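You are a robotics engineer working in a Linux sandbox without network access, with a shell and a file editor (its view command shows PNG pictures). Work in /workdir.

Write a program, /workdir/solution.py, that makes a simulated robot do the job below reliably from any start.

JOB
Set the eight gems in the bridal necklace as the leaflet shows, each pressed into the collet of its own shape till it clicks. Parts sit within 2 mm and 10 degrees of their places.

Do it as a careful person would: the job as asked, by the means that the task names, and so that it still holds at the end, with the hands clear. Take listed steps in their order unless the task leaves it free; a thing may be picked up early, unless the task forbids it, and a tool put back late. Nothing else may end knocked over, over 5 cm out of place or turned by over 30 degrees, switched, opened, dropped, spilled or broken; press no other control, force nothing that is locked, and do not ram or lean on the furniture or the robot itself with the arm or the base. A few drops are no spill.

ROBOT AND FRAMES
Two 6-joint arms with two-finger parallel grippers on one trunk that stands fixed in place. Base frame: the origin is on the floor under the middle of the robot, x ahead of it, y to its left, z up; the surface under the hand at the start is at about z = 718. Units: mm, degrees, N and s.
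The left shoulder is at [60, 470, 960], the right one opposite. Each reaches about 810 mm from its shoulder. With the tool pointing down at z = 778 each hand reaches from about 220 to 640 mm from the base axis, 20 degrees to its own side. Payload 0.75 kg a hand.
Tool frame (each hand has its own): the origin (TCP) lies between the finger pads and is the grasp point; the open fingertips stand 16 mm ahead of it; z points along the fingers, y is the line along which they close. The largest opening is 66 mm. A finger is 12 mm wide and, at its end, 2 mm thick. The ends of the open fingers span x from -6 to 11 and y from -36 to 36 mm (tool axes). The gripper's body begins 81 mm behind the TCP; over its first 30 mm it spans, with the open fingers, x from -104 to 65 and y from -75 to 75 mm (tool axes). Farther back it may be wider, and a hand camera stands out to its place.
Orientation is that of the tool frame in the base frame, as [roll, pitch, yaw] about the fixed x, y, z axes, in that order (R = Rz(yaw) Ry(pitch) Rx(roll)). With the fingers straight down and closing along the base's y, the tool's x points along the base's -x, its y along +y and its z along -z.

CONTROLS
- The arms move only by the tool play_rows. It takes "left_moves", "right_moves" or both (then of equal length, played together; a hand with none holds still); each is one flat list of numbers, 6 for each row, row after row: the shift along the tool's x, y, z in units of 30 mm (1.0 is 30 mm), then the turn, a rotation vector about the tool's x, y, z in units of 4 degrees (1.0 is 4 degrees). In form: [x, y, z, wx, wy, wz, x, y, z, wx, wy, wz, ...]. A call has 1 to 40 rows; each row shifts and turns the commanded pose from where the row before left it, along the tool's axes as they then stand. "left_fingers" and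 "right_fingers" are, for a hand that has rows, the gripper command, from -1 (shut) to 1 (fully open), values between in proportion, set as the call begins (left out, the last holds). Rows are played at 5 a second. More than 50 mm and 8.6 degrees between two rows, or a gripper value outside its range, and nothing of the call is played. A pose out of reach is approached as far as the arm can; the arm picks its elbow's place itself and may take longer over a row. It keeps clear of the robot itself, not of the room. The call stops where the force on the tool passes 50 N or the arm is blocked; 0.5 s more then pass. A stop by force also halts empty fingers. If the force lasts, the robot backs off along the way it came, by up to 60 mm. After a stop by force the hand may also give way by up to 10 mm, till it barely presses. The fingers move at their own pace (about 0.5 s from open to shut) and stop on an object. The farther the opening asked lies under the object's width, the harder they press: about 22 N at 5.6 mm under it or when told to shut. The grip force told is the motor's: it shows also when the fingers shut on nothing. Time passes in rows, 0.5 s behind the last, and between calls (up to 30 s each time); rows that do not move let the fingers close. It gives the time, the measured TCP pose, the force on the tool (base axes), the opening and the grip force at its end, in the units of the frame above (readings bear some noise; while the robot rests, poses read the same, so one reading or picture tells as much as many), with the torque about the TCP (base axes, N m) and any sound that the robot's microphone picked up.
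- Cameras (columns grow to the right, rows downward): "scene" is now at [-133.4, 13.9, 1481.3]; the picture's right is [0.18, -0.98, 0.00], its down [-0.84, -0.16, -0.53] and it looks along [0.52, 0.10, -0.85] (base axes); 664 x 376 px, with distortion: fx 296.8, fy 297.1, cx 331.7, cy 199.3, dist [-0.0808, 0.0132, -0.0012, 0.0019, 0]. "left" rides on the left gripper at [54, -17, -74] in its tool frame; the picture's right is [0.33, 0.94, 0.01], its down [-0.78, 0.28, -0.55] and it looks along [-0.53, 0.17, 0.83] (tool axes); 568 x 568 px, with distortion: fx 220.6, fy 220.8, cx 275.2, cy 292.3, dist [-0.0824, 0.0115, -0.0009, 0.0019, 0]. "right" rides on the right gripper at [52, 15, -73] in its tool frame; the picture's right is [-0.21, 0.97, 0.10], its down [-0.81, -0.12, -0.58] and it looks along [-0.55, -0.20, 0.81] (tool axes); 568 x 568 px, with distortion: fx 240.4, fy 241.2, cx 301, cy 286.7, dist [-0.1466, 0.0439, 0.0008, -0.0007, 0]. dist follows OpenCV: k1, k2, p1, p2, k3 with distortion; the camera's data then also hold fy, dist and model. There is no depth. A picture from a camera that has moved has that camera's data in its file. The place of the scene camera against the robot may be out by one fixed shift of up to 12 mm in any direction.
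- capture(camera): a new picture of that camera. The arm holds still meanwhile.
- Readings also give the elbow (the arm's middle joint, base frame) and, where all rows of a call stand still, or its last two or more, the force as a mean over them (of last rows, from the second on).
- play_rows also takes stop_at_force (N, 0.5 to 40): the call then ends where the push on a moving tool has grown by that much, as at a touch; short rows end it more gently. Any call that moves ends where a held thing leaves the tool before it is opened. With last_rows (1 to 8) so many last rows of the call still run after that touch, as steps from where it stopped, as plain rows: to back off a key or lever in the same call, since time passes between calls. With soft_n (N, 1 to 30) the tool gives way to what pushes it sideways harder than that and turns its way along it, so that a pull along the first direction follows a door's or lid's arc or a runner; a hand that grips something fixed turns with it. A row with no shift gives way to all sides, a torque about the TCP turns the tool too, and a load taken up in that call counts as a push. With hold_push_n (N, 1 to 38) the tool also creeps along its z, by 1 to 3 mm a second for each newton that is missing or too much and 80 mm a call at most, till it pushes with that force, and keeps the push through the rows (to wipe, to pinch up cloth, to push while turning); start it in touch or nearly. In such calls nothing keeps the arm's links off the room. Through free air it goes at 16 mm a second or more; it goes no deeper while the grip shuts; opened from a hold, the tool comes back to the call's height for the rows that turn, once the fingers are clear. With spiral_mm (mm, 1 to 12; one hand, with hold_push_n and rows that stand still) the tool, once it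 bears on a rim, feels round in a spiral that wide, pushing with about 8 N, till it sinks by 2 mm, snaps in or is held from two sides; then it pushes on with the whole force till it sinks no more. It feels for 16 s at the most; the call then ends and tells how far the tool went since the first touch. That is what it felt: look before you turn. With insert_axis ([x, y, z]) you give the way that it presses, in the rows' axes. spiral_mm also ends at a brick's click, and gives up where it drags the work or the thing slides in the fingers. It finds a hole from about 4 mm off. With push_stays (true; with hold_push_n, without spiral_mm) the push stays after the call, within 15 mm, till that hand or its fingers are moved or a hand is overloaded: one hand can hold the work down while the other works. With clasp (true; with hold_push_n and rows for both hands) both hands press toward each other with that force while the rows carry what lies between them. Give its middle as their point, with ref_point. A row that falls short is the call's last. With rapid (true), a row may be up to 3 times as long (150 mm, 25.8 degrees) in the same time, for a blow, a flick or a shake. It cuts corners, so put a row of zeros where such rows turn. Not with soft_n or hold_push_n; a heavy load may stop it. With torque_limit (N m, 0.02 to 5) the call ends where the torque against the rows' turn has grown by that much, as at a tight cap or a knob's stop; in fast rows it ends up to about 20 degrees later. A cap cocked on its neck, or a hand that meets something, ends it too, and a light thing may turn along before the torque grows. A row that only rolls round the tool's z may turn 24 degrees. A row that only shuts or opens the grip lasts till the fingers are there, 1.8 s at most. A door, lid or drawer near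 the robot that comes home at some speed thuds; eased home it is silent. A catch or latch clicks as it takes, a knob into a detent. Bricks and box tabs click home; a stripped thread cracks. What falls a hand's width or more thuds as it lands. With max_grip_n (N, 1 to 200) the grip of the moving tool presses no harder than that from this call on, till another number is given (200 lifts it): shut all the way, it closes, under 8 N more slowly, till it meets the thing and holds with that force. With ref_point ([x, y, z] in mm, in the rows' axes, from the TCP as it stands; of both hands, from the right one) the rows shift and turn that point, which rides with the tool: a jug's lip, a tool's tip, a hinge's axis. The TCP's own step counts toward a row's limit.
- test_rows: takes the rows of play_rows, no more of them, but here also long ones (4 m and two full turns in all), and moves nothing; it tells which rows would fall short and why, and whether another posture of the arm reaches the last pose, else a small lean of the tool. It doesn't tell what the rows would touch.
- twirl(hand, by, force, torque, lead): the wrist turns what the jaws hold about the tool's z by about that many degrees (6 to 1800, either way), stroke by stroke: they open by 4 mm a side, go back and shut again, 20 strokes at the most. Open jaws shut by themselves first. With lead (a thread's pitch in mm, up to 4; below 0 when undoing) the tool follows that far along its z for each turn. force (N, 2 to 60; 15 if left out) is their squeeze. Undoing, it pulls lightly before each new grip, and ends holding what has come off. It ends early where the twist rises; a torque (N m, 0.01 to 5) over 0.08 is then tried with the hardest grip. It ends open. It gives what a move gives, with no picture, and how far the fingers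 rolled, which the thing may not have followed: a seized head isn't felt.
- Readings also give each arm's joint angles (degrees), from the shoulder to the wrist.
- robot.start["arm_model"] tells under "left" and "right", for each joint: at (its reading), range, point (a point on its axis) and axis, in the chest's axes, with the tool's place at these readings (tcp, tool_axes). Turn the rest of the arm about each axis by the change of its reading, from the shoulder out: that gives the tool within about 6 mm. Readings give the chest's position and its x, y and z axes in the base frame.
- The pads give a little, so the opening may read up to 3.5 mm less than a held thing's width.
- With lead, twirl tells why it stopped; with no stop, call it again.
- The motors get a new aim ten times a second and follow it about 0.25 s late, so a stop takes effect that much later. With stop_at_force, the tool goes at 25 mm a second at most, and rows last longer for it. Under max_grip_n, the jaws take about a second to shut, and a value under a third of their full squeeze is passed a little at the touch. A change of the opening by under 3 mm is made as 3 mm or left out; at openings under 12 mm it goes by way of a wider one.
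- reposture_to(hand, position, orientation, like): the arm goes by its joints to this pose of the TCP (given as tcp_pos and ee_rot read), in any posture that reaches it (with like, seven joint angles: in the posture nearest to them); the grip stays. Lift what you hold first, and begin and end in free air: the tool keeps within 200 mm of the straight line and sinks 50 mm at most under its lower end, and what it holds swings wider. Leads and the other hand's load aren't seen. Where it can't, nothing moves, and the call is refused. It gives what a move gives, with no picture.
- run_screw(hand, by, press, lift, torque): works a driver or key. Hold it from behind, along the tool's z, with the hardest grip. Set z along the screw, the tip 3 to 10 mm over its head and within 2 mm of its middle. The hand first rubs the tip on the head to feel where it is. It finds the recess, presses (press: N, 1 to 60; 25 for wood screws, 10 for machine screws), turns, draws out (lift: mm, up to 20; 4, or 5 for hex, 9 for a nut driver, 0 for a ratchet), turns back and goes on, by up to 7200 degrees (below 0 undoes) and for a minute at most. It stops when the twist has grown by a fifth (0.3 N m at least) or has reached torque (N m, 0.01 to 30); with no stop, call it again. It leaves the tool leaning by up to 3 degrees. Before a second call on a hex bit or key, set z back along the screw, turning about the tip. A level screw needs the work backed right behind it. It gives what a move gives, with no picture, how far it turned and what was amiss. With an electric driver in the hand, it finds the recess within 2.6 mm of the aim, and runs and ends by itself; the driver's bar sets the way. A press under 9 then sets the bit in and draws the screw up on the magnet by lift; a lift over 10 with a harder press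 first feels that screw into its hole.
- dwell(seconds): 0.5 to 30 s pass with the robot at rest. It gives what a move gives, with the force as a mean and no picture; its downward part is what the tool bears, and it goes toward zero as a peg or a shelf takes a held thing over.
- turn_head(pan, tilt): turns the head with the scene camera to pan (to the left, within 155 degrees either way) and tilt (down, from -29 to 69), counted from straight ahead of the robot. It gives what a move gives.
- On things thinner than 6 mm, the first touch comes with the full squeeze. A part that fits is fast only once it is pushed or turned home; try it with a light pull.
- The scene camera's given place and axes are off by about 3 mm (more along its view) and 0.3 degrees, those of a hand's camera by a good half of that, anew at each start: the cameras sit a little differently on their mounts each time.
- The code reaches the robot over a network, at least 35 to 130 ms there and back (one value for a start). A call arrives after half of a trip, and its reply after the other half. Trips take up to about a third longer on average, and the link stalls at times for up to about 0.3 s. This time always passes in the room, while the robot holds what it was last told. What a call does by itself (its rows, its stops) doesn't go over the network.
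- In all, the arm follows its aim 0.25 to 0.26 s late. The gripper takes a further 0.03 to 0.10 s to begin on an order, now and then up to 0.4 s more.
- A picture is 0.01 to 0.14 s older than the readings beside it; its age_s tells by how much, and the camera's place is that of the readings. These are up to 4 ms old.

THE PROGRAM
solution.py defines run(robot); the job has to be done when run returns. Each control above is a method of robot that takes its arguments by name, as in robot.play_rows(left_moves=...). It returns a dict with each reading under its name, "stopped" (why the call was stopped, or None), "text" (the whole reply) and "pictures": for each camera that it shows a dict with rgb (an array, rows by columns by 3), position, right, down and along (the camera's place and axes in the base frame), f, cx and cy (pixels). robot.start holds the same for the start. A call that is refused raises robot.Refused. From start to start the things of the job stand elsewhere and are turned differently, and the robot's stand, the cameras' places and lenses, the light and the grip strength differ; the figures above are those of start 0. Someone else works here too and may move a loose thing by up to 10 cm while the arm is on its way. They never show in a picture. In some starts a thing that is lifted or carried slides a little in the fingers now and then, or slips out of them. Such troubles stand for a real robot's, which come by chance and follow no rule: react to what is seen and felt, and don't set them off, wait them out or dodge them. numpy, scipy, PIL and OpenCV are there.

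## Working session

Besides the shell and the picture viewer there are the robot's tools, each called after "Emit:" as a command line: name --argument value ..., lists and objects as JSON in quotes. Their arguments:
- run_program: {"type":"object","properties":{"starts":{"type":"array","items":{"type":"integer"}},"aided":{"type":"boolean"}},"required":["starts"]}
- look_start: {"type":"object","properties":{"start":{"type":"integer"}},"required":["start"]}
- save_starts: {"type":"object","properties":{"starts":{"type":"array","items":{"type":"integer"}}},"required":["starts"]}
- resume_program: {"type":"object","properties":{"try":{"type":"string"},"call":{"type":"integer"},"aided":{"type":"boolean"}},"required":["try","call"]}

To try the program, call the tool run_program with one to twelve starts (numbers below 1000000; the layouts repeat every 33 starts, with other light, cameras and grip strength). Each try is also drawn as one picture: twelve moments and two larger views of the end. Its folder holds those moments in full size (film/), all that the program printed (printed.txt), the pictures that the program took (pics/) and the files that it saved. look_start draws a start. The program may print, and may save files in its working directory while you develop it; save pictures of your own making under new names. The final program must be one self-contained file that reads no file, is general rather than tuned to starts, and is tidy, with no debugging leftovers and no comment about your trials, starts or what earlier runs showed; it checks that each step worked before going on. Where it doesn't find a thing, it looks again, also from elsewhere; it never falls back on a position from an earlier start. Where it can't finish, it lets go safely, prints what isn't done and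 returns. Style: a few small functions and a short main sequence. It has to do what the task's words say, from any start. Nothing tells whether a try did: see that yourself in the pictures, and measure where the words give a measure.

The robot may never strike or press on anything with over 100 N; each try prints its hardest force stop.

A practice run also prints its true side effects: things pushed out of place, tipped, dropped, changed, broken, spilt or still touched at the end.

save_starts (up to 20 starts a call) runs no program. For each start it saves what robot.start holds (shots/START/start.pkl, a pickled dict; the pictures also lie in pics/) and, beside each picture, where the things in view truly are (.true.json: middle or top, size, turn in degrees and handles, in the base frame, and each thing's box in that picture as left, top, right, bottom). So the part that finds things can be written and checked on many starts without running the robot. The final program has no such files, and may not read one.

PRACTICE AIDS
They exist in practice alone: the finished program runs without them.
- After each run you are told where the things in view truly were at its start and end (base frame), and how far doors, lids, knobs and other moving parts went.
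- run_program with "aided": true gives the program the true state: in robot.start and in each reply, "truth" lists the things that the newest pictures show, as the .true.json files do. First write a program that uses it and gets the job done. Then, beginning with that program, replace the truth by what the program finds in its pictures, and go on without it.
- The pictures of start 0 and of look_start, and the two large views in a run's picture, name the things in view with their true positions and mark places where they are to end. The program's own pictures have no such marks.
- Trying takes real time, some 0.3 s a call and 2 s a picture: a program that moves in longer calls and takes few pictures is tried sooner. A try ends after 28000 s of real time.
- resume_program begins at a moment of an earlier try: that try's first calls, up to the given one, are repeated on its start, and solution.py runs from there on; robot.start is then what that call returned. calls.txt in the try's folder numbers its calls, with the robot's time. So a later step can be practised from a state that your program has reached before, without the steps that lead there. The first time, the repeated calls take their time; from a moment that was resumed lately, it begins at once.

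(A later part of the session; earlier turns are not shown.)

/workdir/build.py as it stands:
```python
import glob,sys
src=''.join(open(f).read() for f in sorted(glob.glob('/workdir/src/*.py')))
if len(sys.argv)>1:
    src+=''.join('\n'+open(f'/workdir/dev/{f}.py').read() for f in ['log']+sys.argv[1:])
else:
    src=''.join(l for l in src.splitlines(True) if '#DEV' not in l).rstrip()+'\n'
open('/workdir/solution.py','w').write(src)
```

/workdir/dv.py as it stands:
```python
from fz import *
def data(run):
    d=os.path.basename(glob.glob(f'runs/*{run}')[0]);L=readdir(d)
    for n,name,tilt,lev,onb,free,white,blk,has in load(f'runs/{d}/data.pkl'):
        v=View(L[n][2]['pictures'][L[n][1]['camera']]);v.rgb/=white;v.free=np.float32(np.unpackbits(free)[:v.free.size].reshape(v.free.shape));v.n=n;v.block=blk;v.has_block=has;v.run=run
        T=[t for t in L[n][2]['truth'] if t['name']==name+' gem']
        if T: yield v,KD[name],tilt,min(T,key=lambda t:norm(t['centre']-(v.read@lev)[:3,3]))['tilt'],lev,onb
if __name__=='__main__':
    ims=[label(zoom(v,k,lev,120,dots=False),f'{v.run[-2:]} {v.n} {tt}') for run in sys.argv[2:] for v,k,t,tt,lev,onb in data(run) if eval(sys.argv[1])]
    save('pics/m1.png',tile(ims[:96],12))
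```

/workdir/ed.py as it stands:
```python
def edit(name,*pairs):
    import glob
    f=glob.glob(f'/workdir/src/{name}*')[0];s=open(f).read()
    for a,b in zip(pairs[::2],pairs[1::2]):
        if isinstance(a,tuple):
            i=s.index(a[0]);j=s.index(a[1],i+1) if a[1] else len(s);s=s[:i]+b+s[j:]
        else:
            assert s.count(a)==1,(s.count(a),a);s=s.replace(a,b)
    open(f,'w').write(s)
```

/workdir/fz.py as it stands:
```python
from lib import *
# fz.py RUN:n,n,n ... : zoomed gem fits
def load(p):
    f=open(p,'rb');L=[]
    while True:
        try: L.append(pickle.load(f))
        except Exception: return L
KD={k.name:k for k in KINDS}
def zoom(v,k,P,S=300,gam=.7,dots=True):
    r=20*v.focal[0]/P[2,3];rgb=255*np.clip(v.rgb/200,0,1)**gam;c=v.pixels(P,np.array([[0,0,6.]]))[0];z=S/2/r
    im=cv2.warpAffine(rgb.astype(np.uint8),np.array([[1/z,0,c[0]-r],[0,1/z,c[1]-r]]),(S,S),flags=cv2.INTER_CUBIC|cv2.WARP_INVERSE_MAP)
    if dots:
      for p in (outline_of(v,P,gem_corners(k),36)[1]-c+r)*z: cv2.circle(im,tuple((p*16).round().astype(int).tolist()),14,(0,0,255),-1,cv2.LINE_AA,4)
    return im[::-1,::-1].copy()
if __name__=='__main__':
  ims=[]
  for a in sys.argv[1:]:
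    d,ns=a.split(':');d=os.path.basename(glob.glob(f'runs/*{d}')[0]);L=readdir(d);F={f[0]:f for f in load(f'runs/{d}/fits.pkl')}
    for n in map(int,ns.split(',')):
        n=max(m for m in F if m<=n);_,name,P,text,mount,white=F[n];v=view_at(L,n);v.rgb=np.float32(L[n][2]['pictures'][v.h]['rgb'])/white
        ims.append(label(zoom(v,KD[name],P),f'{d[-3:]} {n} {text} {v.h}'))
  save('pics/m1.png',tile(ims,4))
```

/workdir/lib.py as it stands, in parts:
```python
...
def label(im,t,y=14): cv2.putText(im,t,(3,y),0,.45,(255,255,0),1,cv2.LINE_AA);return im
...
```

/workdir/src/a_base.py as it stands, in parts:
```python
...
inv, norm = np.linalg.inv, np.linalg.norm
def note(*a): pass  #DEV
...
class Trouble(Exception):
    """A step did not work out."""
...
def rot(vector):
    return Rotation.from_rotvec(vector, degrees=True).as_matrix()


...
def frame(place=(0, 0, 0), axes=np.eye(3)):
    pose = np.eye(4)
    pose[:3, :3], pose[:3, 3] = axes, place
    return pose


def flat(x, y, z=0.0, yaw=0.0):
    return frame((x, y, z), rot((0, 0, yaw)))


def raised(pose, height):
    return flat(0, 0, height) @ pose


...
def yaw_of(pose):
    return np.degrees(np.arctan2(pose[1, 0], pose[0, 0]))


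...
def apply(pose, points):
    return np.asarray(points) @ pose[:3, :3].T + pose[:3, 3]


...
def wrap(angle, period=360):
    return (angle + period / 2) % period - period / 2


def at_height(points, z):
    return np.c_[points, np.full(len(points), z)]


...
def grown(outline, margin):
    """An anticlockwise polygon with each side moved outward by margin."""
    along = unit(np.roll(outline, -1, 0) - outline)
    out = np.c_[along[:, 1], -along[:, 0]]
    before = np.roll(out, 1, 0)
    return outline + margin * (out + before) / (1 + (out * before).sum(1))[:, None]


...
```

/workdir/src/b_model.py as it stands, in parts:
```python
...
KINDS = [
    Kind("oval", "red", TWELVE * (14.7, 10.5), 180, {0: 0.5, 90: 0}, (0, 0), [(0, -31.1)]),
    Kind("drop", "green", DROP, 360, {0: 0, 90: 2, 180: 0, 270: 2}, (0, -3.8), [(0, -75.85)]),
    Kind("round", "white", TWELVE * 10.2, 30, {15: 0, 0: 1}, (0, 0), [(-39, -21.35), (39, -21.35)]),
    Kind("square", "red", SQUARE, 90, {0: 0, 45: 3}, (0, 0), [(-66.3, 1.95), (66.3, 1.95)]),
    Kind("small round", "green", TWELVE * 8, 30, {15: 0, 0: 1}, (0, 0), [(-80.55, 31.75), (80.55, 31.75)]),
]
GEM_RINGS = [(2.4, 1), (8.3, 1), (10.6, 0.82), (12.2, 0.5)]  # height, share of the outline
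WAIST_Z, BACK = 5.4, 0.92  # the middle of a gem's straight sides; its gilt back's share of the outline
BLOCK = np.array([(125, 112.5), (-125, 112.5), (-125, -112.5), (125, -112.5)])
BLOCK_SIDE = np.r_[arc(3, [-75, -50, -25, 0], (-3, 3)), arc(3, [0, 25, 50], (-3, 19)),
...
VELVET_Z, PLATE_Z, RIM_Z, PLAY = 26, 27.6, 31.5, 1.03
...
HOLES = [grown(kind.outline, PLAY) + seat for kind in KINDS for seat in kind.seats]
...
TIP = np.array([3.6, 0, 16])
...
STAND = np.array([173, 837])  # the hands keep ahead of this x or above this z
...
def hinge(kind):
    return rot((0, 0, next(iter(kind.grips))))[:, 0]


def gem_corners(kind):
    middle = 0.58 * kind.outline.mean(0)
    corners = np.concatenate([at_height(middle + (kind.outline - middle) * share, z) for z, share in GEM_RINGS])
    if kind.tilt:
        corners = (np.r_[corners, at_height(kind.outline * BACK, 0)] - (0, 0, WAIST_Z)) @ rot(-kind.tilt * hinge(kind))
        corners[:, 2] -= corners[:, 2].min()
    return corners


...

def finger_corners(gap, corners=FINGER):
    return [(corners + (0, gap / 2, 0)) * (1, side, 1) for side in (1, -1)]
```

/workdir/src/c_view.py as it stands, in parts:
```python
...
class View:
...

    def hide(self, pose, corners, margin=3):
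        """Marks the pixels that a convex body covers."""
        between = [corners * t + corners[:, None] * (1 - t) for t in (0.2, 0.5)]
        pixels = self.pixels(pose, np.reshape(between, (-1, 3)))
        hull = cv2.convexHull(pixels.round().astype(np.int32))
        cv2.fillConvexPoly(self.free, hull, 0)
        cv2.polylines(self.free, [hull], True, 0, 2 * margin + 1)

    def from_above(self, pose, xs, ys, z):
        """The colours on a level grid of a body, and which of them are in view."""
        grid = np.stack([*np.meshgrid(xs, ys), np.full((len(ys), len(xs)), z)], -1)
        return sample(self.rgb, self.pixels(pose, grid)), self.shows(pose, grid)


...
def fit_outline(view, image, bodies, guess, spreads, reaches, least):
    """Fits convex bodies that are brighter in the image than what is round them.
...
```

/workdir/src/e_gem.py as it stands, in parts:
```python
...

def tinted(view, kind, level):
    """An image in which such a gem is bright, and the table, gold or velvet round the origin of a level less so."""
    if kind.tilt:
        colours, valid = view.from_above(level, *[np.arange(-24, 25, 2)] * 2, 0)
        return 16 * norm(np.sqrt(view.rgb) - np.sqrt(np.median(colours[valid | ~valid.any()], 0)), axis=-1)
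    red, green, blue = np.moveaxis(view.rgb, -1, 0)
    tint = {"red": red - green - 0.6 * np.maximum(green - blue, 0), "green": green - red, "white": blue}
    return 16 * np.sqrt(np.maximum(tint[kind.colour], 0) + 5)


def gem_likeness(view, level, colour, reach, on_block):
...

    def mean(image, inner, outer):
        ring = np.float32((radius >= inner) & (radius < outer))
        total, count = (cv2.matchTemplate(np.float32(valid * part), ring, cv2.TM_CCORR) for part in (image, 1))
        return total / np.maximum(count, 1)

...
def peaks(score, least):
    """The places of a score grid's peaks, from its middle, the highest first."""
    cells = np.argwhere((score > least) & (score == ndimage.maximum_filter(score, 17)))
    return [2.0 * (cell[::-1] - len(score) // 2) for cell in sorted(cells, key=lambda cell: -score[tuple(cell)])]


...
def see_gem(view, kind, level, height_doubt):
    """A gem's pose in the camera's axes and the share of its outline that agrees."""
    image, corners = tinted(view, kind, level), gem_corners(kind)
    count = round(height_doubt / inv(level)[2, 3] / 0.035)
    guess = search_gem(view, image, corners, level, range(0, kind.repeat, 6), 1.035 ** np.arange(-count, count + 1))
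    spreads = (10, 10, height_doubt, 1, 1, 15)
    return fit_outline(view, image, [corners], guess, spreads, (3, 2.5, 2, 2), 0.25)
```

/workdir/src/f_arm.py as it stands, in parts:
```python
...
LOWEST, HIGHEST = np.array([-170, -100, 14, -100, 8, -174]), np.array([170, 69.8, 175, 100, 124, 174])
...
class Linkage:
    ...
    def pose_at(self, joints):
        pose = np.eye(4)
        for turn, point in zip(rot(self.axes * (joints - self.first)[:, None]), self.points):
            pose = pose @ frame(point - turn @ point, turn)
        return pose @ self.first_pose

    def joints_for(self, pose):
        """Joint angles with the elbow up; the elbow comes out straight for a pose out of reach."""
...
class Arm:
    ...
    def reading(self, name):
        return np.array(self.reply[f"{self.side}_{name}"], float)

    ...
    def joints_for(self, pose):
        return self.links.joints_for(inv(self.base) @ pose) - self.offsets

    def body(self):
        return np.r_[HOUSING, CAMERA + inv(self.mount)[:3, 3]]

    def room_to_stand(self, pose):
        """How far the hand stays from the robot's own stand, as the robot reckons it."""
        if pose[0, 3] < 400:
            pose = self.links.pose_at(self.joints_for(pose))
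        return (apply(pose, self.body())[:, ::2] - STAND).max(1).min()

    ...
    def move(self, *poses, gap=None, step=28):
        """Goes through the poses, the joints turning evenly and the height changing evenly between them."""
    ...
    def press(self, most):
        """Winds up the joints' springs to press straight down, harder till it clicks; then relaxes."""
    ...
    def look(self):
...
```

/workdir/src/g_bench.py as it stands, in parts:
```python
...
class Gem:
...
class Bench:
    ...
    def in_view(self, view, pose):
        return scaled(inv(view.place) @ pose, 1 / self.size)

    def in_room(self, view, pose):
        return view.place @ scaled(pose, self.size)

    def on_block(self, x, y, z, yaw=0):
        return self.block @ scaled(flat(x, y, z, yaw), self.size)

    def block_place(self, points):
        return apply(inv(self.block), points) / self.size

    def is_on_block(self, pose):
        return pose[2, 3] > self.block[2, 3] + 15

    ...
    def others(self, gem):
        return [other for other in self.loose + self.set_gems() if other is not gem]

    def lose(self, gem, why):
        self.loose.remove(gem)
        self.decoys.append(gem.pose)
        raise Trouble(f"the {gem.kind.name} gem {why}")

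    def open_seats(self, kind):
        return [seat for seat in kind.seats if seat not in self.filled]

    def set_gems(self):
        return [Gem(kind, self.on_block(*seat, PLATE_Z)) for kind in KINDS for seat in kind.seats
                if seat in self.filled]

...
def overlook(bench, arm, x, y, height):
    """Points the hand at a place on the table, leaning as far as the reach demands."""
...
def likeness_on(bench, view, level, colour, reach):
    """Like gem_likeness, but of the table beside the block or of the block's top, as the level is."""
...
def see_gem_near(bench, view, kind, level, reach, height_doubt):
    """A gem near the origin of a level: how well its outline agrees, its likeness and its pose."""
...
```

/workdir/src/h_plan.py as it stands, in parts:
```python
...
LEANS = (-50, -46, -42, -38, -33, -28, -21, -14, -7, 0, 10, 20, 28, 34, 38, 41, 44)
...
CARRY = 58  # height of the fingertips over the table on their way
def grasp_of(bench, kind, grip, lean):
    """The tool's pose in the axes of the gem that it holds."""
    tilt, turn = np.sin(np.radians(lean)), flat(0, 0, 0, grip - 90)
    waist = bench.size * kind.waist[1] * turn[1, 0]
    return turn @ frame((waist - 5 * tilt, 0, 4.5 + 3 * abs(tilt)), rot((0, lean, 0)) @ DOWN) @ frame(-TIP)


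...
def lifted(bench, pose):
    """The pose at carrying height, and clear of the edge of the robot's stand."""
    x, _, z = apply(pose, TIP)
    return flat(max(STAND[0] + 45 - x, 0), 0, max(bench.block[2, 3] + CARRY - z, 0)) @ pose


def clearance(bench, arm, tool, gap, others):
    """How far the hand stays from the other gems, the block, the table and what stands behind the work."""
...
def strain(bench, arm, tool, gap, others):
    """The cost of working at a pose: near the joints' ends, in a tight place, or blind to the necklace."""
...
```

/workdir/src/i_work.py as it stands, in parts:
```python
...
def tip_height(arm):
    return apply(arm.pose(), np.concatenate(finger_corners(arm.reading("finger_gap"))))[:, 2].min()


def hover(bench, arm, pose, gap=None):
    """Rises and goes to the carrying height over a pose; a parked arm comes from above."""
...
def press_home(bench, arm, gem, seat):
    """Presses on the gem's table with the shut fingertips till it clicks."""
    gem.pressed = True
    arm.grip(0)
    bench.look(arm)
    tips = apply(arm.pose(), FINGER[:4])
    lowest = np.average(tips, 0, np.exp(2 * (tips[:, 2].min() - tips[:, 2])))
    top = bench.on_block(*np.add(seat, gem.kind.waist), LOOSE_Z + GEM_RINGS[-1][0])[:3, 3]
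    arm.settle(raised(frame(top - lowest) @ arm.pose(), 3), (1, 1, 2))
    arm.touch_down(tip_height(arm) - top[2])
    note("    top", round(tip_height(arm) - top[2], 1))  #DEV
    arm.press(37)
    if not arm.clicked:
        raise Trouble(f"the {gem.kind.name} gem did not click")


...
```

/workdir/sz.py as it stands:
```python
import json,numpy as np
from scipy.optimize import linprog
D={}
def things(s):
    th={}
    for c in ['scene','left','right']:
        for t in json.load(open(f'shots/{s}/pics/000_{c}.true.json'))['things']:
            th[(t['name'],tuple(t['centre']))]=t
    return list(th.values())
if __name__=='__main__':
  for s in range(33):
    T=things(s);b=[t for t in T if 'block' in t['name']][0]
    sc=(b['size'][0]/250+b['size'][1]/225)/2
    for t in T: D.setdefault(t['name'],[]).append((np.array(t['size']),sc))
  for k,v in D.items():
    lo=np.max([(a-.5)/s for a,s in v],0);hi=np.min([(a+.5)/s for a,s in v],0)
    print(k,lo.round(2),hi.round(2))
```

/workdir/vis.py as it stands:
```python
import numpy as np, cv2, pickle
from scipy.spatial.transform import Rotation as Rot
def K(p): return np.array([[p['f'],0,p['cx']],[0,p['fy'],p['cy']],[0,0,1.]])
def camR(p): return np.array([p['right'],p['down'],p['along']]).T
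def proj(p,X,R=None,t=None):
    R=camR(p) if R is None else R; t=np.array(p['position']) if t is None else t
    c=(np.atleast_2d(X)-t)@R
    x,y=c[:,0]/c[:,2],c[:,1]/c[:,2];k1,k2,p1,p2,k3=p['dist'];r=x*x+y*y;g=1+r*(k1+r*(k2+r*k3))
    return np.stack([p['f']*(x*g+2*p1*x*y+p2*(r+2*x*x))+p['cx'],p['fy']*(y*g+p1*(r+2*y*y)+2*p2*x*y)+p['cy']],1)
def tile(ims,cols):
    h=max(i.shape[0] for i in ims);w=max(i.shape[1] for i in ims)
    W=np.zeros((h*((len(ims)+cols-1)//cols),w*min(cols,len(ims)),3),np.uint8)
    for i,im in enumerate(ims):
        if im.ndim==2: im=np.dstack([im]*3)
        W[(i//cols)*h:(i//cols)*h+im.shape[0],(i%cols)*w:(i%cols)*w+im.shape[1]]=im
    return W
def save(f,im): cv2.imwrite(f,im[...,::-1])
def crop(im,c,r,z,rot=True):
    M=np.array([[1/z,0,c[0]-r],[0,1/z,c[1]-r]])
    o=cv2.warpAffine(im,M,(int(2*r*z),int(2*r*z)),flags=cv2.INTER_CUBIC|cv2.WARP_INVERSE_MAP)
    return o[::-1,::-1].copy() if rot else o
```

View /workdir/pics/m1.png

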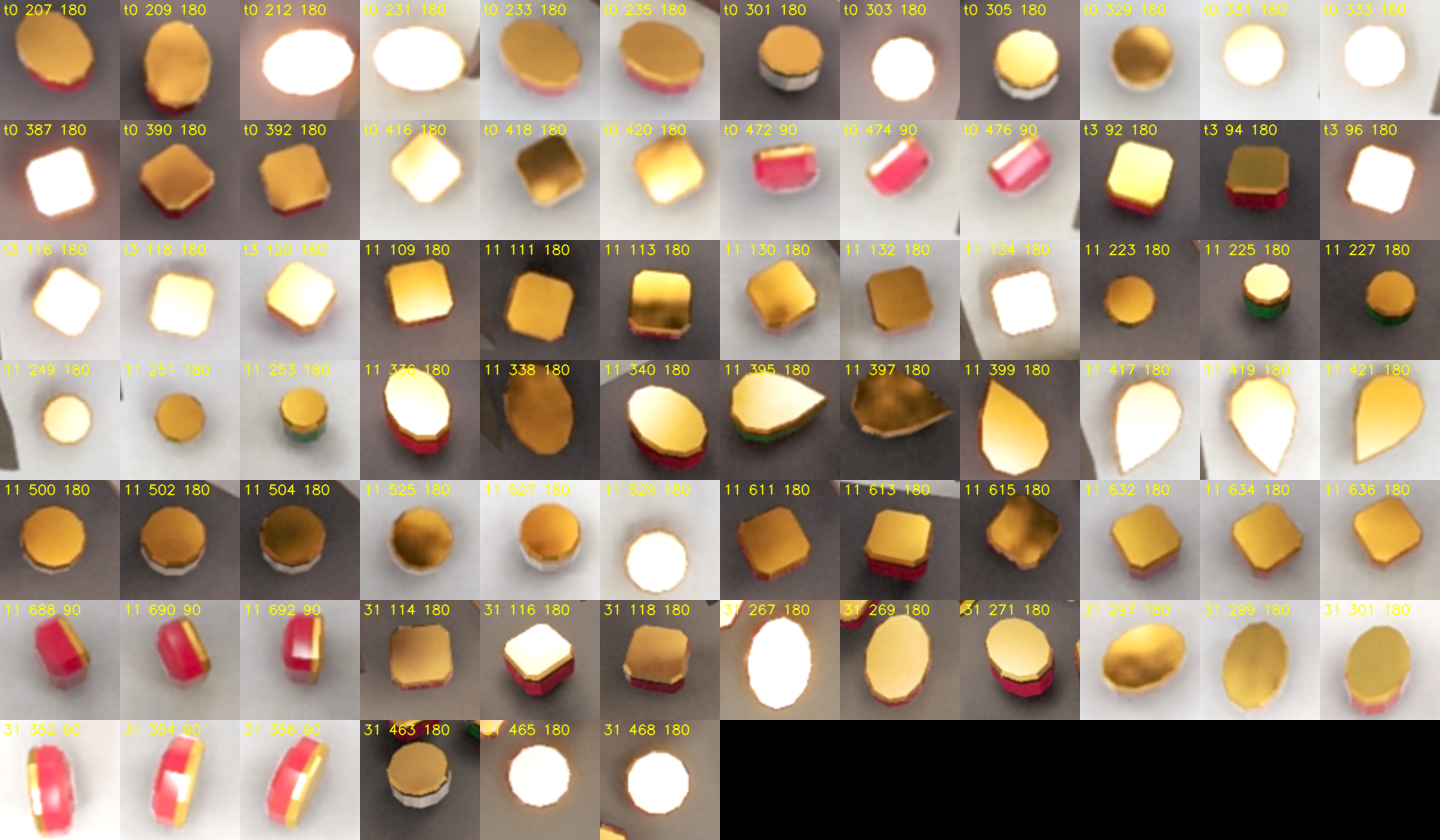

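```bash
cd /workdir && export OMP_NUM_THREADS=1 && python - <<'E'
from ed import edit
edit('b_', 'GEM_RINGS = [(2.4, 1)', 'GEM_RINGS = [(0, 0.92), (2.4, 1)', ('WAIST_Z, BACK','BLOCK = np'), '''GILT_Z, WAIST_Z, TOP_Z = 2.4, 5.4, 12.2  # of a gem: where its gilt back ends, the middle of its sides, its table
''', ('def gem_corners','def finger_corners'), '''def gem_rings(kind):
    middle = 0.58 * kind.outline.mean(0)
    return np.array([at_height(middle + (kind.outline - middle) * share, z) for z, share in GEM_RINGS])


def attitude(kind):
    """The gem's own axes in those of the place that it lies on."""
    pose = frame(axes=rot(kind.tilt * hinge(kind))) @ flat(0, 0, -WAIST_Z)
    return raised(pose, -apply(pose, gem_rings(kind))[..., 2].min())


def gem_corners(kind):
    """The corners of the part that stands out in a picture: the stone, the whole gem or its gilt back."""
    rings = gem_rings(kind)
    return apply(attitude(kind), np.concatenate({0: rings[1:], 90: rings, 180: rings[:2]}[kind.tilt]))


def tipped(kind, tilt):
    """The same kind of gem, lying on another face."""
    kind = next(upright for upright in KINDS if upright.name == kind.name)
    if not tilt:
        return kind
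    grip = next(iter(kind.grips))
    kind = kind._replace(tilt=tilt, grips={grip: 0, grip + 180: 0})
    if tilt == 90:
        return kind._replace(repeat=360, waist=(0, 0))
    return kind._replace(colour="gold", waist=np.negative(kind.waist))


def tipping(kind):
    """The turn that takes a gem from its table onto its edge, or from there onto its back; it falls the last bit."""
    return frame(axes=rot(3 * hinge(kind))) @ attitude(tipped(kind, kind.tilt - 90)) @ inv(attitude(kind))


''')
edit('c_', ('    def hide','    def from_above'), '''    def covered(self, pose, corners, margin=0):
        """The pixels that a convex body covers."""
        between = [corners * t + corners[:, None] * (1 - t) for t in (0.2, 0.5)]
        pixels = self.pixels(pose, np.reshape(between, (-1, 3)))
        hull = cv2.convexHull(pixels.round().astype(np.int32))
        mask = cv2.fillConvexPoly(np.zeros(self.free.shape, np.uint8), hull, 1)
        return cv2.polylines(mask, [hull], True, 1, 2 * margin + 1) > 0

    def hide(self, pose, corners, margin=3):
        self.free[self.covered(pose, corners, margin)] = 0

''')
edit('e_', ('def tinted','    def mean'), '''def gilt(colours):
    """How golden colours are, from 0 to 1."""
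    return np.clip(2.5 * np.log((colours[..., :2].min(-1) + 20) / (colours[..., 2] + 20)) - 0.25, 0, 1)


def glare(colours, ground):
    """How nearly colours are those of a mirrored lamp, from 0 to 1."""
    return np.clip((colours[..., 1] - max(ground[1] + 8, 170)) / max(min(240 - ground[1], 70), 10), 0, 1)


def ground_at(view, level):
    colours, valid = view.from_above(level, *[np.arange(-26, 27, 2)] * 2, 0)
    return np.median(colours[valid | ~valid.any()], 0)


def tinted(view, kind, level):
    """An image in which such a gem is bright, and the table, gold or velvet round a level's origin less so."""
    if kind.tilt == 90:
        return 16 * norm(np.sqrt(view.rgb) - np.sqrt(ground_at(view, level)), axis=-1)
    if kind.tilt == 180:
        return 80 * np.minimum(gilt(view.rgb) + glare(view.rgb, ground_at(view, level)), 1)
    red, green, blue = np.moveaxis(view.rgb, -1, 0)
    tint = {"red": red - green - 0.6 * np.maximum(green - blue, 0), "green": green - red, "white": blue}
    return 16 * np.sqrt(np.maximum(tint[kind.colour], 0) + 5)


def gilding_misfit(view, kind, pose):
    """The share of a gem's picture that is golden where it should be stone, or the other way round."""
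    own, rings = pose @ attitude(kind), gem_rings(kind)
    back, stone = (view.covered(own, np.concatenate(part)) for part in (rings[:2], rings[1:]))
    expected = back if inv(own)[2, 3] < GILT_Z else ~stone
    shown = (back | stone) & (view.free > 0)
    golden, dazzling = gilt(view.rgb[shown]), view.rgb[shown][:, 1] > 240
    return np.where(expected[shown], (1 - golden) * ~dazzling, golden).sum() / (shown.sum() + 1)


def gem_likeness(view, level, colour, reach, on_block):
    """How much each 2 mm cell of a level surface looks like the middle of a gem, and which are in view."""
    mixes = {"red": (10, -10, 0), "green": (-12, 12, 0), "white": (-2, 0, 6) if on_block else (16, 32, 32)}
    steps, radius = np.arange(-reach - 26, reach + 27, 2), np.hypot(*np.mgrid[-26:27:2, -26:27:2])
    colours, valid = view.from_above(level, steps, steps, 9.5)
    if colour == "gold":
        shade = 10 * np.minimum(gilt(colours) + glare(colours, ground_at(view, level)) * (reach < 50), 1)
    else:
        shade = np.log(colours / 200 + 0.15) @ mixes[colour]

''', ('    return fit_outline(view, image, [corners]',None), '''    if kind.tilt == 90:
        guess = min(guess, guess @ flat(0, 0, 0, 180), key=lambda pose: gilding_misfit(view, kind, pose))
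    return fit_outline(view, image, [corners], guess, spreads, (3, 2.5, 2, 2), 0.25)


''')
edit('i_', 'LOOSE_Z + GEM_RINGS[-1][0]', 'LOOSE_Z + TOP_Z')
E
cat > t42.py <<'E'
from dv import *
class B(Bench):
    def __init__(s,v): s.size=1.;s.block=np.eye(4);s.loose=[];s.filled=[];v.place=inv(v.block)
def scores(v,k,lev):
    b=B(v);level=b.in_room(v,lev);out=[]
    for t in (0,90,180):
        kk=tipped(k,t);a,l,P=see_gem_near(b,v,kk,level,24,.3 if v.has_block else 2)[:3];P=b.in_view(v,P);out.append((a,l,gilding_misfit(v,kk,P),P,kk))
    return out
def total(s): return s[0]+s[1]/2-1.5*s[2]
if __name__=='__main__':
  ims=[];R=[]
  for run in ['021_start1','021_start2','021_start5','021_start7','022_start0','022_start3','022_start11','022_start31']:
    for v,k,t,tt,lev,onb in data(run):
        S=scores(v,k,lev);T=[total(s) for s in S];i=int(round(tt/90));m=T[i]-max(T[:i]+T[i+1:]);dy=wrap(yaw_of(inv(lev)@S[i][3])-180*(t<0),360 if i==1 else k.repeat)*(abs(t)==tt)
        R.append((tt,m,T[i],dy))
        if m<.2 or abs(dy)>14 and (k.repeat>30 or i==1): ims.append(label(label(zoom(v,S[i][4],S[i][3],170),f'{run[-2:]} {v.n} {tt} {dy:.0f}'),' '.join(f'{x:.2f}' for x in T),160))
  R=np.array(R)
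  for t in (0,90,180): r=R[abs(R[:,0]-t)<20];print(t,len(r),np.percentile(r[:,1],[0,10,50]),np.percentile(r[:,2],[0,10,50]),np.percentile(abs(r[:,3]),[50,90,100]))
  save('pics/m1.png',tile(ims[:40],8))
E
time python t42.py
```

```text
0 27 [-0.31  0.08  0.5 ] [0.48 0.65 1.34] [0. 0. 0.]
90 96 [-0.59  0.04  0.45] [-0.    0.74  1.05] [ 1.17  4.69 69.85]
180 69 [-1.94 -0.14  1.21] [-0.62  0.45  1.27] [ 1.63 11.34 22.39]
real	0m40.309s
user	0m39.181s
sys	0m1.079s
```

View /workdir/pics/m1.png

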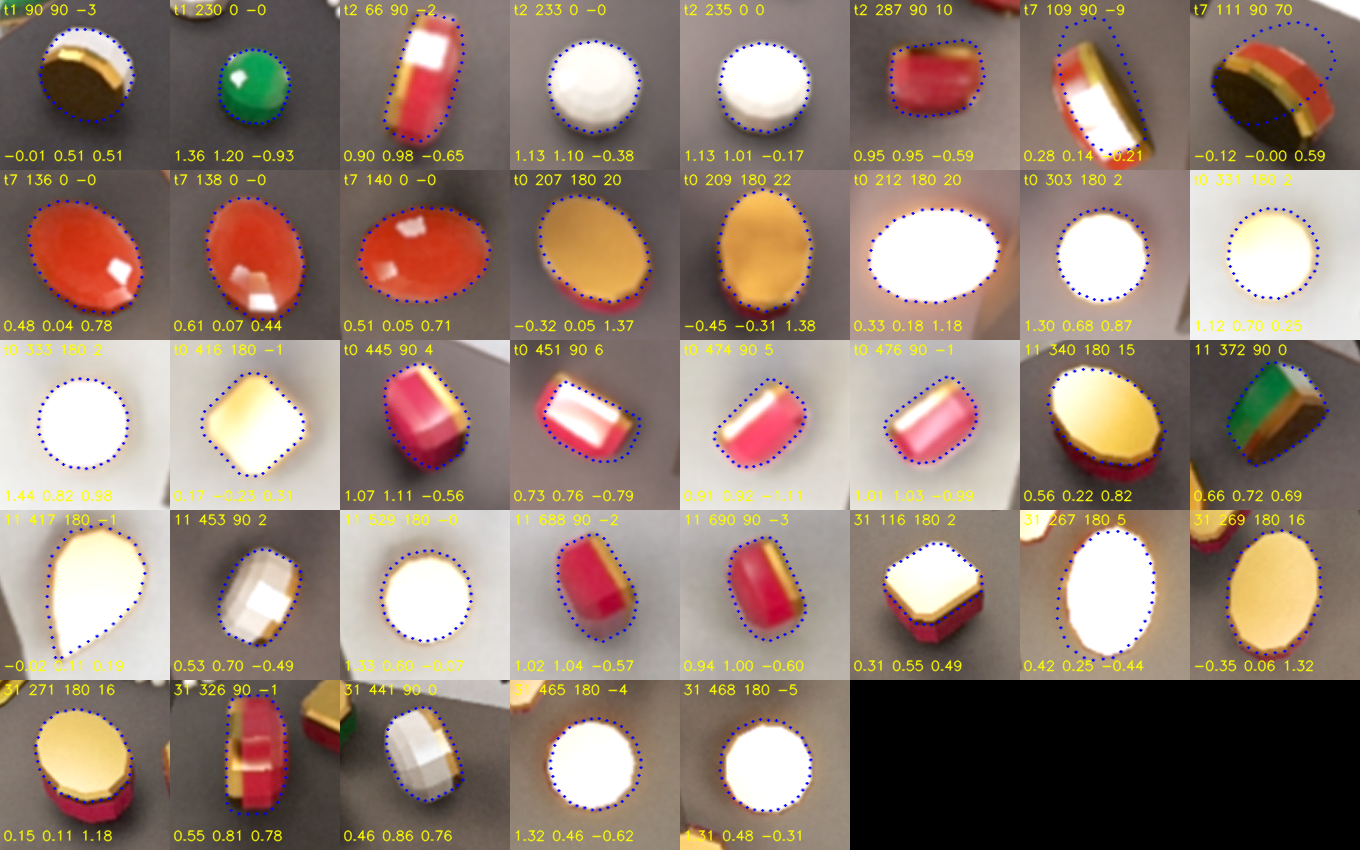

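```bash
cd /workdir && export OMP_NUM_THREADS=1 && cat > t43.py <<'E'
from t42 import *
def hs(c):
    h=cv2.cvtColor(np.float32(c[None]/255),cv2.COLOR_RGB2HSV)[0];return np.c_[wrap(h[:,0]),h[:,1]*100,h[:,2]*255]
for run in ['021_start1','021_start2','021_start5','021_start7','022_start0','022_start3','022_start11','022_start31']:
    C={};top=[];gr=[]
    for v,k,t,tt,lev,onb in data(run):
        kk=tipped(k,int(round(tt/90))*90);P,a=see_gem(v,kk,lev,.3)
        if a<.6: continue
        own,rings=P@attitude(kk),gem_rings(kk);back,stone=(v.covered(own,np.concatenate(p)) for p in (rings[:2],rings[1:]))
        e=back if inv(own)[2,3]<GILT_Z else back&~stone
        for name,m in (('gold',e),(k.colour,stone&~e)):
            m=ndimage.binary_erosion(m,iterations=2)
            if m.sum()>20: C.setdefault(name,[]).append(v.rgb[m])
        C.setdefault('vel' if onb else 'tab',[]).append(ground_at(v,lev)[None]);top.append(v.rgb[...,1].max())
    o=''
    for n in ('gold','red','white','vel','tab'):
        if n in C: h=hs(np.concatenate(C[n]));q=lambda x:'/'.join(f'{y:.0f}' for y in np.percentile(x,[5,50,95]));o+=f' {n} h{q(h[h[:,1]>25,0]) if n in "goldred" else ""} s{q(h[:,1])} v{q(h[:,2])}'
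    print(run[-2:],f'top{np.max(top):.0f}',o)
E
python t43.py
```

```text
t1 top255  gold h19/29/41 s63/84/96 v18/27/194 red h-8/-6/1 s58/88/94 v83/144/164 white h s2/5/19 v130/191/236 vel h s11/16/21 v38/51/65
t2 top255  gold h28/37/42 s39/69/95 v32/144/228 red h-4/-3/4 s19/81/91 v82/150/228 white h s3/10/24 v105/189/244 vel h s17/25/37 v49/71/114
t5 top255  gold h24/33/45 s36/93/99 v19/28/231 red h2/4/9 s3/85/91 v119/179/243 white h s3/8/17 v153/206/260 vel h s20/24/31 v49/81/103
t7 top255  gold h27/33/41 s50/89/100 v10/27/152 red h5/7/11 s9/90/96 v106/148/223 vel h s29/31/37 v57/63/79
t0 top255  gold h24/31/39 s6/73/82 v73/173/282 red h-11/-7/7 s17/79/91 v90/170/253 white h s3/9/20 v121/208/263 vel h s18/26/33 v58/70/113 tab h s2/11/14 v138/156/178
t3 top255  gold h29/39/45 s8/40/82 v76/254/260 red h-9/-8/-4 s78/90/97 v52/163/210 vel h s18/21/26 v39/56/90 tab h s1/2/4 v150/157/167
11 top255  gold h23/33/41 s15/83/94 v32/157/247 red h-10/-6/7 s29/84/98 v70/128/196 white h s7/15/25 v122/162/204 vel h s16/26/37 v32/46/67 tab h s4/8/13 v122/143/170
31 top255  gold h25/36/42 s7/69/80 v88/162/229 red h-8/-2/7 s27/78/90 v77/170/249 white h s5/17/32 v48/133/183 vel h s27/34/42 v56/75/89 tab h s4/6/7 v163/168/192
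```

```bash
cd /workdir && export OMP_NUM_THREADS=1 && python - <<'E'
from ed import edit
edit('e_', ('def gilt','def ground_at'), '''def gilt(colours, ground=None):
    """How golden colours are, from 0 to 1; given the ground's colour, the glare of a mirrored lamp counts too."""
    hue, saturation, _ = cv2.split(cv2.cvtColor(colours, cv2.COLOR_RGB2HSV))
    golden = np.clip((22 - abs(hue - 37)) / 8, 0, 1) * np.clip(4 * saturation - 1.2, 0, 1)
    if ground is None:
        return golden
    return np.minimum(golden + np.maximum(colours[..., 1] - max(ground[1] + 12, 175), 0) / 25, 1)


''', 'np.minimum(gilt(view.rgb) + glare(view.rgb, ground_at(view, level)), 1)', 'cv2.GaussianBlur(gilt(view.rgb, ground_at(view, level)), (0, 0), 0.6)',
('    golden, dazzling','def gem_likeness'), '''    wrong = np.where(expected, 1 - gilt(view.rgb, ground_at(view, pose)), gilt(view.rgb))
    return wrong[shown].sum() / (shown.sum() + 1)


''', 'np.minimum(gilt(colours) + glare(colours, ground_at(view, level)) * (reach < 50), 1)', 'gilt(colours, ground_at(view, level) if reach < 50 else None)')
E
cat > t44.py <<'E'
from t42 import *
D=[]
for run in ['021_start1','021_start2','021_start5','021_start7','022_start0','022_start3','022_start11','022_start31']:
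    last=-9
    for v,k,t,tt,lev,onb in data(run):
        if v.n>last+4: D.append((run[-2:],v.n,k.name[:2],int(round(tt/90)),[]))
        last=v.n;D[-1][4].append([s[:3] for s in scores(v,k,lev)])
pickle.dump(D,open('/tmp/D.pkl','wb'))
E
python t44.py; cat > t45.py <<'E'
from lib import *
D=pickle.load(open('/tmp/D.pkl','rb'))
for w in ((1,.5,-1.5),(1,0,-1.5),(1,0,-3),(1,.25,-3),(.5,0,-3)):
    M=[]
    for r,n,k,i,S in D:
        T=(np.array(S)@w).mean(0);M.append((round(float(T[i]-np.delete(T,i).max()),2),r,n,k,i))
    print(w,sorted(M)[:5])
for i in range(3):
    A=np.array([s[i] for d in D if d[3]==i for s in d[4]]);print(i,np.percentile(A,[0,5,25,50,75,100],axis=0).T, np.percentile(A@(1,.5,0),[0,5,10]))
E
python t45.py
```

```text
(1, 0.5, -1.5) [(0.11, 't0', 472, 'sq', 1), (0.21, '11', 688, 'sq', 1), (0.23, 't2', 231, 'ro', 0), (0.32, 't7', 106, 'ov', 1), (0.34, '31', 463, 'ro', 2)]
(1, 0, -1.5) [(0.11, 't0', 472, 'sq', 1), (0.18, '31', 463, 'ro', 2), (0.21, '11', 688, 'sq', 1), (0.23, 't2', 231, 'ro', 0), (0.31, 't7', 106, 'ov', 1)]
(1, 0, -3) [(-0.05, 't0', 472, 'sq', 1), (0.28, '11', 688, 'sq', 1), (0.33, '11', 368, 'dr', 1), (0.33, 't2', 231, 'ro', 0), (0.39, 't0', 329, 'ro', 2)]
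(1, 0.25, -3) [(-0.05, 't0', 472, 'sq', 1), (0.28, '11', 688, 'sq', 1), (0.3, '11', 368, 'dr', 1), (0.33, 't2', 231, 'ro', 0), (0.42, 't0', 276, 'ro', 1)]
(0.5, 0, -3) [(-0.18, 't0', 472, 'sq', 1), (0.04, '11', 368, 'dr', 1), (0.19, 't0', 276, 'ro', 1), (0.2, 't0', 329, 'ro', 2), (0.21, '11', 688, 'sq', 1)]
0 [[0.81 0.84 0.93 0.97 1.   1.  ]
 [0.28 0.63 0.77 0.91 0.94 0.98]
 [0.   0.   0.   0.   0.01 0.04]] [1.05 1.15 1.22]
1 [[0.34 0.59 0.77 0.84 0.91 0.98]
 [0.   0.5  0.69 0.86 0.91 0.96]
 [0.01 0.02 0.04 0.07 0.09 0.45]] [0.65 0.9  0.99]
2 [[0.42 0.61 0.86 0.97 1.   1.  ]
 [0.66 0.76 0.87 0.9  0.92 0.94]
 [0.01 0.02 0.03 0.06 0.11 0.24]] [0.84 1.05 1.22]
```

```bash
cd /workdir && export OMP_NUM_THREADS=1 && python - <<'E'
from ed import edit
edit('a_', 'import least_squares', 'import least_squares, linear_sum_assignment',
'''did not work out."""
''', '''did not work out."""


class Missing(Exception):
    """A thing is not to be seen from anywhere."""
''', 'def yaw_of', '''def apart(a, b):
    return norm(a[:2, 3] - b[:2, 3])


def yaw_of''')
edit('f_', ('        if self.reply["stopped"]:','        commands = [self.told]'), '''        if self.reply["stopped"] or "out of reach" in self.reply["text"]:
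            self.told = self.joints()  # the robot takes its next rows from where the tool stands
            self.break_off(self.reply["stopped"] or "it fell short")

    def break_off(self, why):
        self.aimed = self.joints()
        self.sense = self.sag = np.zeros(6)
        raise Trouble(f"the {self.side} arm stopped: {why}")

    def follow(self, path, gap=None, trust=0.0):
        """Moves through joint angles, allowing for friction and sag; trust: how much to learn of the sag."""
        if np.any(path[-1] - self.sag < LOWEST) or np.any(path[-1] - self.sag > HIGHEST):
            raise Trouble(f"a pose is out of the {self.side} arm's reach")
        if self.room_to_stand(path[-1]) < 3:
            raise Trouble("a pose is too near the robot's stand")
''', ('        if abs(self.sag).max() > 3.5','    def move'), '''        if trust and (abs(self.sag).max() > 3.5 or self.reading("force")[2] > 25):
            self.break_off("something is in its way")

''', ('    def room_to_stand','    def is_at'), '''    def room_to_stand(self, joints):
        """How far the hand stays from the robot's own stand, as the robot reckons it."""
        return (apply(self.links.pose_at(joints), self.body())[:, ::2] - STAND).max(1).min()

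''')
edit('h_', ('def lifted','def clearance'), '''def lifted(bench, arm, pose):
    """The pose at carrying height, and clear of the edge of the robot's stand."""
    x, _, z = apply(pose, TIP)
    room = arm.room_to_stand(arm.joints_for(pose)) if x < 400 else np.inf
    return flat(max(STAND[0] + 45 - x, 15 - room, 0), 0, max(bench.block[2, 3] + CARRY - z, 0)) @ pose


''', ('def strain','    if room < -3'), '''def strain(bench, arm, tool, gap, others):
    """The cost of working at a pose: near the joints' ends, in a tight place, or blind to the necklace."""
    cost, pressing = 0, np.array([0, 4, 0, 0, 0, 0]) * bench.is_on_block(tool @ frame(TIP))
    there = arm.joints_for(tool)
    for joints in (there + pressing, arm.joints_for(lifted(bench, arm, tool))):
        spare = np.minimum(joints - LOWEST, HIGHEST - joints) / (20, 12, 36, 60, 30, 25)
        if spare.min() < 0.05:
            return np.inf
        cost += 4 * (np.maximum(1 - spare, 0) ** 2).sum() + joints[1] / 300
    room = min(clearance(bench, arm, tool, gap, others), arm.room_to_stand(there) / 2 - 6)
''', 'norm(other.pose[:2, 3] - pose[:2, 3]) < 110', 'apart(other.pose, pose) < 190')
edit('g_', '        self.loose, self.filled, self.decoys = [], [], []\n', '''        self.loose, self.filled = [], []
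        self.decoys = []  # gems that were not where they seemed to be
        self.in_doubt = False  # whether the gem in work may have tumbled
''', ('    def lose','    def open_seats'), '''    def lose(self, gem, why):
        """Gives up the map of the loose gems, since it has proved wrong."""
        self.loose = []
        self.decoys.append(gem)
        raise Trouble(f"the {gem.kind.name} gem {why}")

''', '    def resting(', '''    def is_on_necklace(self, pose):
        return self.block_place(pose[:3, 3])[2] > PLATE_Z

    def resting(''', 'raise Trouble("the necklace is not to be seen")', 'raise Missing("the necklace is not to be seen")',
'    result = gem_likeness(', '''    for hole in HOLES * (colour == "gold"):
        view.hide(bench.in_view(view, bench.block), at_height(grown(hole, 7), PLATE_Z))
    result = gem_likeness(''',
('def identify',None), '''def identify(bench, views, kind, level, reach):
    """How well the views agree with a gem of this kind near the origin of a level, and that gem."""
    sharp = np.array([(view.focal[0] / norm(view.place[:3, 3] - level[:3, 3])) ** 2 for view in views])
    shares, _, poses = zip(*(see_gem_near(bench, view, kind, level, reach, 1) for view in views))
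    misfits = [gilding_misfit(view, kind, bench.in_view(view, pose)) for view, pose in zip(views, poses)]
    shares = np.maximum(shares - 1.5 * np.array(misfits), 0)
    gem = Gem(kind, bench.resting(poses[np.argmax(shares ** 4 * sharp * [1 + 2 * view.has_block for view in views])]))
    gold_on_gold = kind.colour == "gold" and bench.is_on_necklace(gem.pose)
    return 0 if gold_on_gold else np.average(shares, weights=sharp), gem


def gems_in(bench, views, colour):
    """What the spots of this colour in the views may be: gems, each with a measure of sureness."""
    kinds = [tipped(kind, tilt) for kind in KINDS if bench.open_seats(kind) for tilt in (0, 180)]
    for height, reach in ((0, 400 if colour == "gold" else 480), (VELVET_Z, 120)):
        grids = [likeness_on(bench, view, bench.on_block(0, 0, height), colour, reach) for view in views]
        votes = sum(valid * (ndimage.maximum_filter(score, 7) - 0.35) for score, valid in grids)
        votes = ndimage.gaussian_filter(votes, 1.5)
        for (x, y), kind in itertools.product(peaks(votes, 0.1)[:5], [k for k in kinds if k.colour == colour]):
            cell = int(y + reach) // 2, int(x + reach) // 2
            seen = [view for view, (_, valid) in zip(views, grids) if valid[cell]] or views
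            agreeing, gem = identify(bench, seen, kind, bench.on_block(x, y, height), 10)
            doubts = sum(decoy.kind.name == kind.name and apart(decoy.pose, gem.pose) < 12 for decoy in bench.decoys)
            gem.info = (votes[cell], agreeing, len(seen), height)  #DEV
            yield votes[cell] * agreeing ** 2 * (agreeing / 4 if height else 1) / (1 + 2 * doubts), gem


def likeliest(bench, found, least):
    """One gem for each open collet as far as they go, no two at one place, chosen to be the surest together."""
    names = [kind.name for kind in KINDS for _ in bench.open_seats(kind)]
    places = []
    for sureness, gem in sorted(found, key=lambda entry: -entry[0]):
        if sureness > least / 3: note("  gem", gem.kind.name, gem.kind.tilt, gem.pose[:3, 3].round(), np.array([sureness, *gem.info]))  #DEV
        if sureness > least and all(apart(other.pose, gem.pose) > 14 for other in bench.set_gems()):
            if all(apart(pose, gem.pose) > 14 for pose, _ in places):
                places.append((gem.pose, {}))
            _, options = min(places, key=lambda place: apart(place[0], gem.pose))
            options.setdefault(gem.kind.name, (np.log(sureness / least), gem))
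    table = [[options.get(name, (0, None)) for _, options in places] for name in names]
    pairs = linear_sum_assignment([[worth for worth, _ in row] for row in table], maximize=True)
    return [table[i][j][1] for j, i in sorted(zip(*pairs[::-1])) if table[i][j][1]]


def survey(bench):
    """Maps the loose gems from views round the block, and from further ones while any is missing."""
    views = []
    for shift, aside, least in ((0, 160, 0.3), (-45, 230, 0.2), (45, 80, 0.05)):
        for arm, sign in zip(bench.arms, (1, -1)):
            for ahead in (50, 140, -50, -150):
                overlook(bench, arm, *bench.block[:2, 3] + (ahead + shift, sign * aside), 210)
                views.append(bench.look(arm))
        found = []
        for colours in (("red", "green", "white"), ("gold",)):
            found += [entry for colour in colours for entry in gems_in(bench, views, colour)]
            bench.loose = likeliest(bench, found, least)
            note("  MAP", views[-1].n, [(g.kind.name[:2], g.kind.tilt, *g.pose[:2, 3].round().astype(int).tolist()) for g in bench.loose])  #DEV
            if len(bench.loose) + len(bench.filled) == len(HOLES):
                return


''')
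edit('i_', 'lifted(bench, arm.pose()), lifted(bench, pose)', 'lifted(bench, arm, arm.pose()), lifted(bench, arm, pose)',
'def approach', '''def viewpoints(bench, arm, gem):
    """Easy poses over a gem from three sides, each with its cost."""
    for side in (0, 120, 240):
        poses = [(lifted(bench, arm, gem.pose @ grasp_of(bench, gem.kind, side + turn, lean)), abs(lean) / 10)
                 for turn in (-30, 0, 30) for lean in LEANS]
        yield min(((strain(bench, arm, pose, 40, []) + cost, pose) for pose, cost in poses), key=lambda way: way[0])


def examine(bench, gem):
    """Looks at a gem from three sides, to be sure which one it is and which face it lies on."""
    ways = {arm: list(viewpoints(bench, arm, gem)) for arm in bench.arms}
    arm = min(ways, key=lambda arm: sum(min(cost, 50) for cost, _ in ways[arm]))
    views = []
    for cost, pose in ways[arm]:
        if cost < np.inf:
            hover(bench, arm, pose, 45)
            views.append(bench.look(arm))
    if not views:
        bench.lose(gem, "lies out of reach")
    agreeing, seen = max((identify(bench, views, tipped(gem.kind, tilt), gem.pose, 24) for tilt in (0, 90, 180)),
                         key=lambda option: option[0])
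    rivals = [identify(bench, views, kind, seen.pose, 2)[0] for kind in KINDS if kind.colour == seen.kind.colour]
    note("EXAM", views[-1].n, gem.kind.name, seen.kind.tilt, round(agreeing, 2), np.array(rivals))  #DEV
    if agreeing < max([0.6, *rivals]) - 0.2:
        bench.lose(gem, "is not what lies there")
    gem.kind, gem.pose, bench.in_doubt = seen.kind, seen.pose, False


def approach''', 'bench.block_place(gem.pose[:3, 3])[2] > VELVET_Z + 1)', 'bench.is_on_necklace(gem.pose))',
'tipping(gem.kind) @ gem.grasp\n', 'tipping(gem.kind) @ gem.grasp\n        bench.in_doubt = True\n',
'''    arm.press(37)
''', '''    if tip_height(arm) < top[2] + 2.2:
        arm.press(37)
''',
('def advance','    arm, goal = approach'), '''def next_gem(bench, kind):
    """A loose gem of this kind, one on the block before the others."""
    if not any(gem.kind.name == kind.name for gem in bench.loose):
        survey(bench)
    gems = [gem for gem in bench.loose if gem.kind.name == kind.name]
    if not gems:
        raise Missing(f"no {kind.name} gem is to be seen")
    return max(gems, key=lambda gem: bench.is_on_block(gem.pose))


def advance(bench, kind):
    """Takes a gem of this kind a step on: into its collet, or to the velvet for another hold."""
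    gem = next_gem(bench, kind)
    if bench.in_doubt or gem.kind.tilt:
        examine(bench, gem)
''', 'for seat in bench.open_seats(gem.kind):\n        offset', 'for seat in bench.open_seats(gem.kind) * (not gem.kind.tilt):\n        offset',
'            for arm in bench.busy:', '            bench.in_doubt = True\n            for arm in bench.busy:', 'bench, 9, advance', 'bench, 15, advance',
'    except Trouble as trouble:\n        print', '    except (Trouble, Missing, robot.Refused) as trouble:\n        print')
E
grep -n "lifted(" src/* | cut -c1-120
cat > dev/exp9.py <<'E'
_carry = carry; _done = set(); _rng = np.random.default_rng(5)
def carry(bench, arm, gem, goal):
    if len(bench.filled) in _done: return _carry(bench, arm, gem, goal)
    _done.add(len(bench.filled))
    rng = np.random.default_rng(int(abs(gem.pose[0, 3]) * 100))
    here = lifted(bench, arm, arm.pose()); there = lifted(bench, arm, bench.on_block(*goal.place) @ gem.grasp)
    arm.move(here)
    for _ in range(100):
        p = frame(here[:3, 3] + rng.uniform(.25, .8) * (there - here)[:3, 3] + (0, 0, rng.uniform(0, 15)), here[:3, :3] @ rot((0, rng.uniform(-75, 75), 0)))
        if (p @ inv(gem.grasp))[2, 2] < .6 and apply(p, arm.body())[:, 2].min() > bench.block[2, 3] + 50 and strain(bench, arm, p, 30, []) < 20: break
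    else: return _carry(bench, arm, gem, goal)
    arm.move(p); gem.pose = bench.resting(arm.pose() @ inv(gem.grasp)); arm.grip(45); arm.look()
    note('DROP', arm.robot.n, gem.kind.name, [(t['tilt'], t['foot_top_z'][0] - round(bench.block[2, 3])) for t in arm.robot.last['truth'] if t['name'] == gem.kind.name + ' gem' and norm(t['centre'][:2] - gem.pose[:2, 3]) < 50])
    raise Trouble('dropped')
E
python build.py exp9; time python t24.py 17
```

```text
src/h_plan.py:25:def lifted(bench, arm, pose):
src/h_plan.py:56:    for joints in (there + pressing, arm.joints_for(lifted(bench, arm, tool))):
src/i_work.py:12:    here, there = lifted(bench, arm, arm.pose()), lifted(bench, arm, pose)
src/i_work.py:65:        poses = [(lifted(bench, arm, gem.pose @ grasp_of(bench, gem.kind, side + turn, lean)), abs(lean
17 14s ovL-7 drR10 roL-7 roL34:6 sqR-14 sqL38:12 smR20 smR-7:6>smL10
real	0m14.460s
user	0m14.349s
sys	0m0.068s
```

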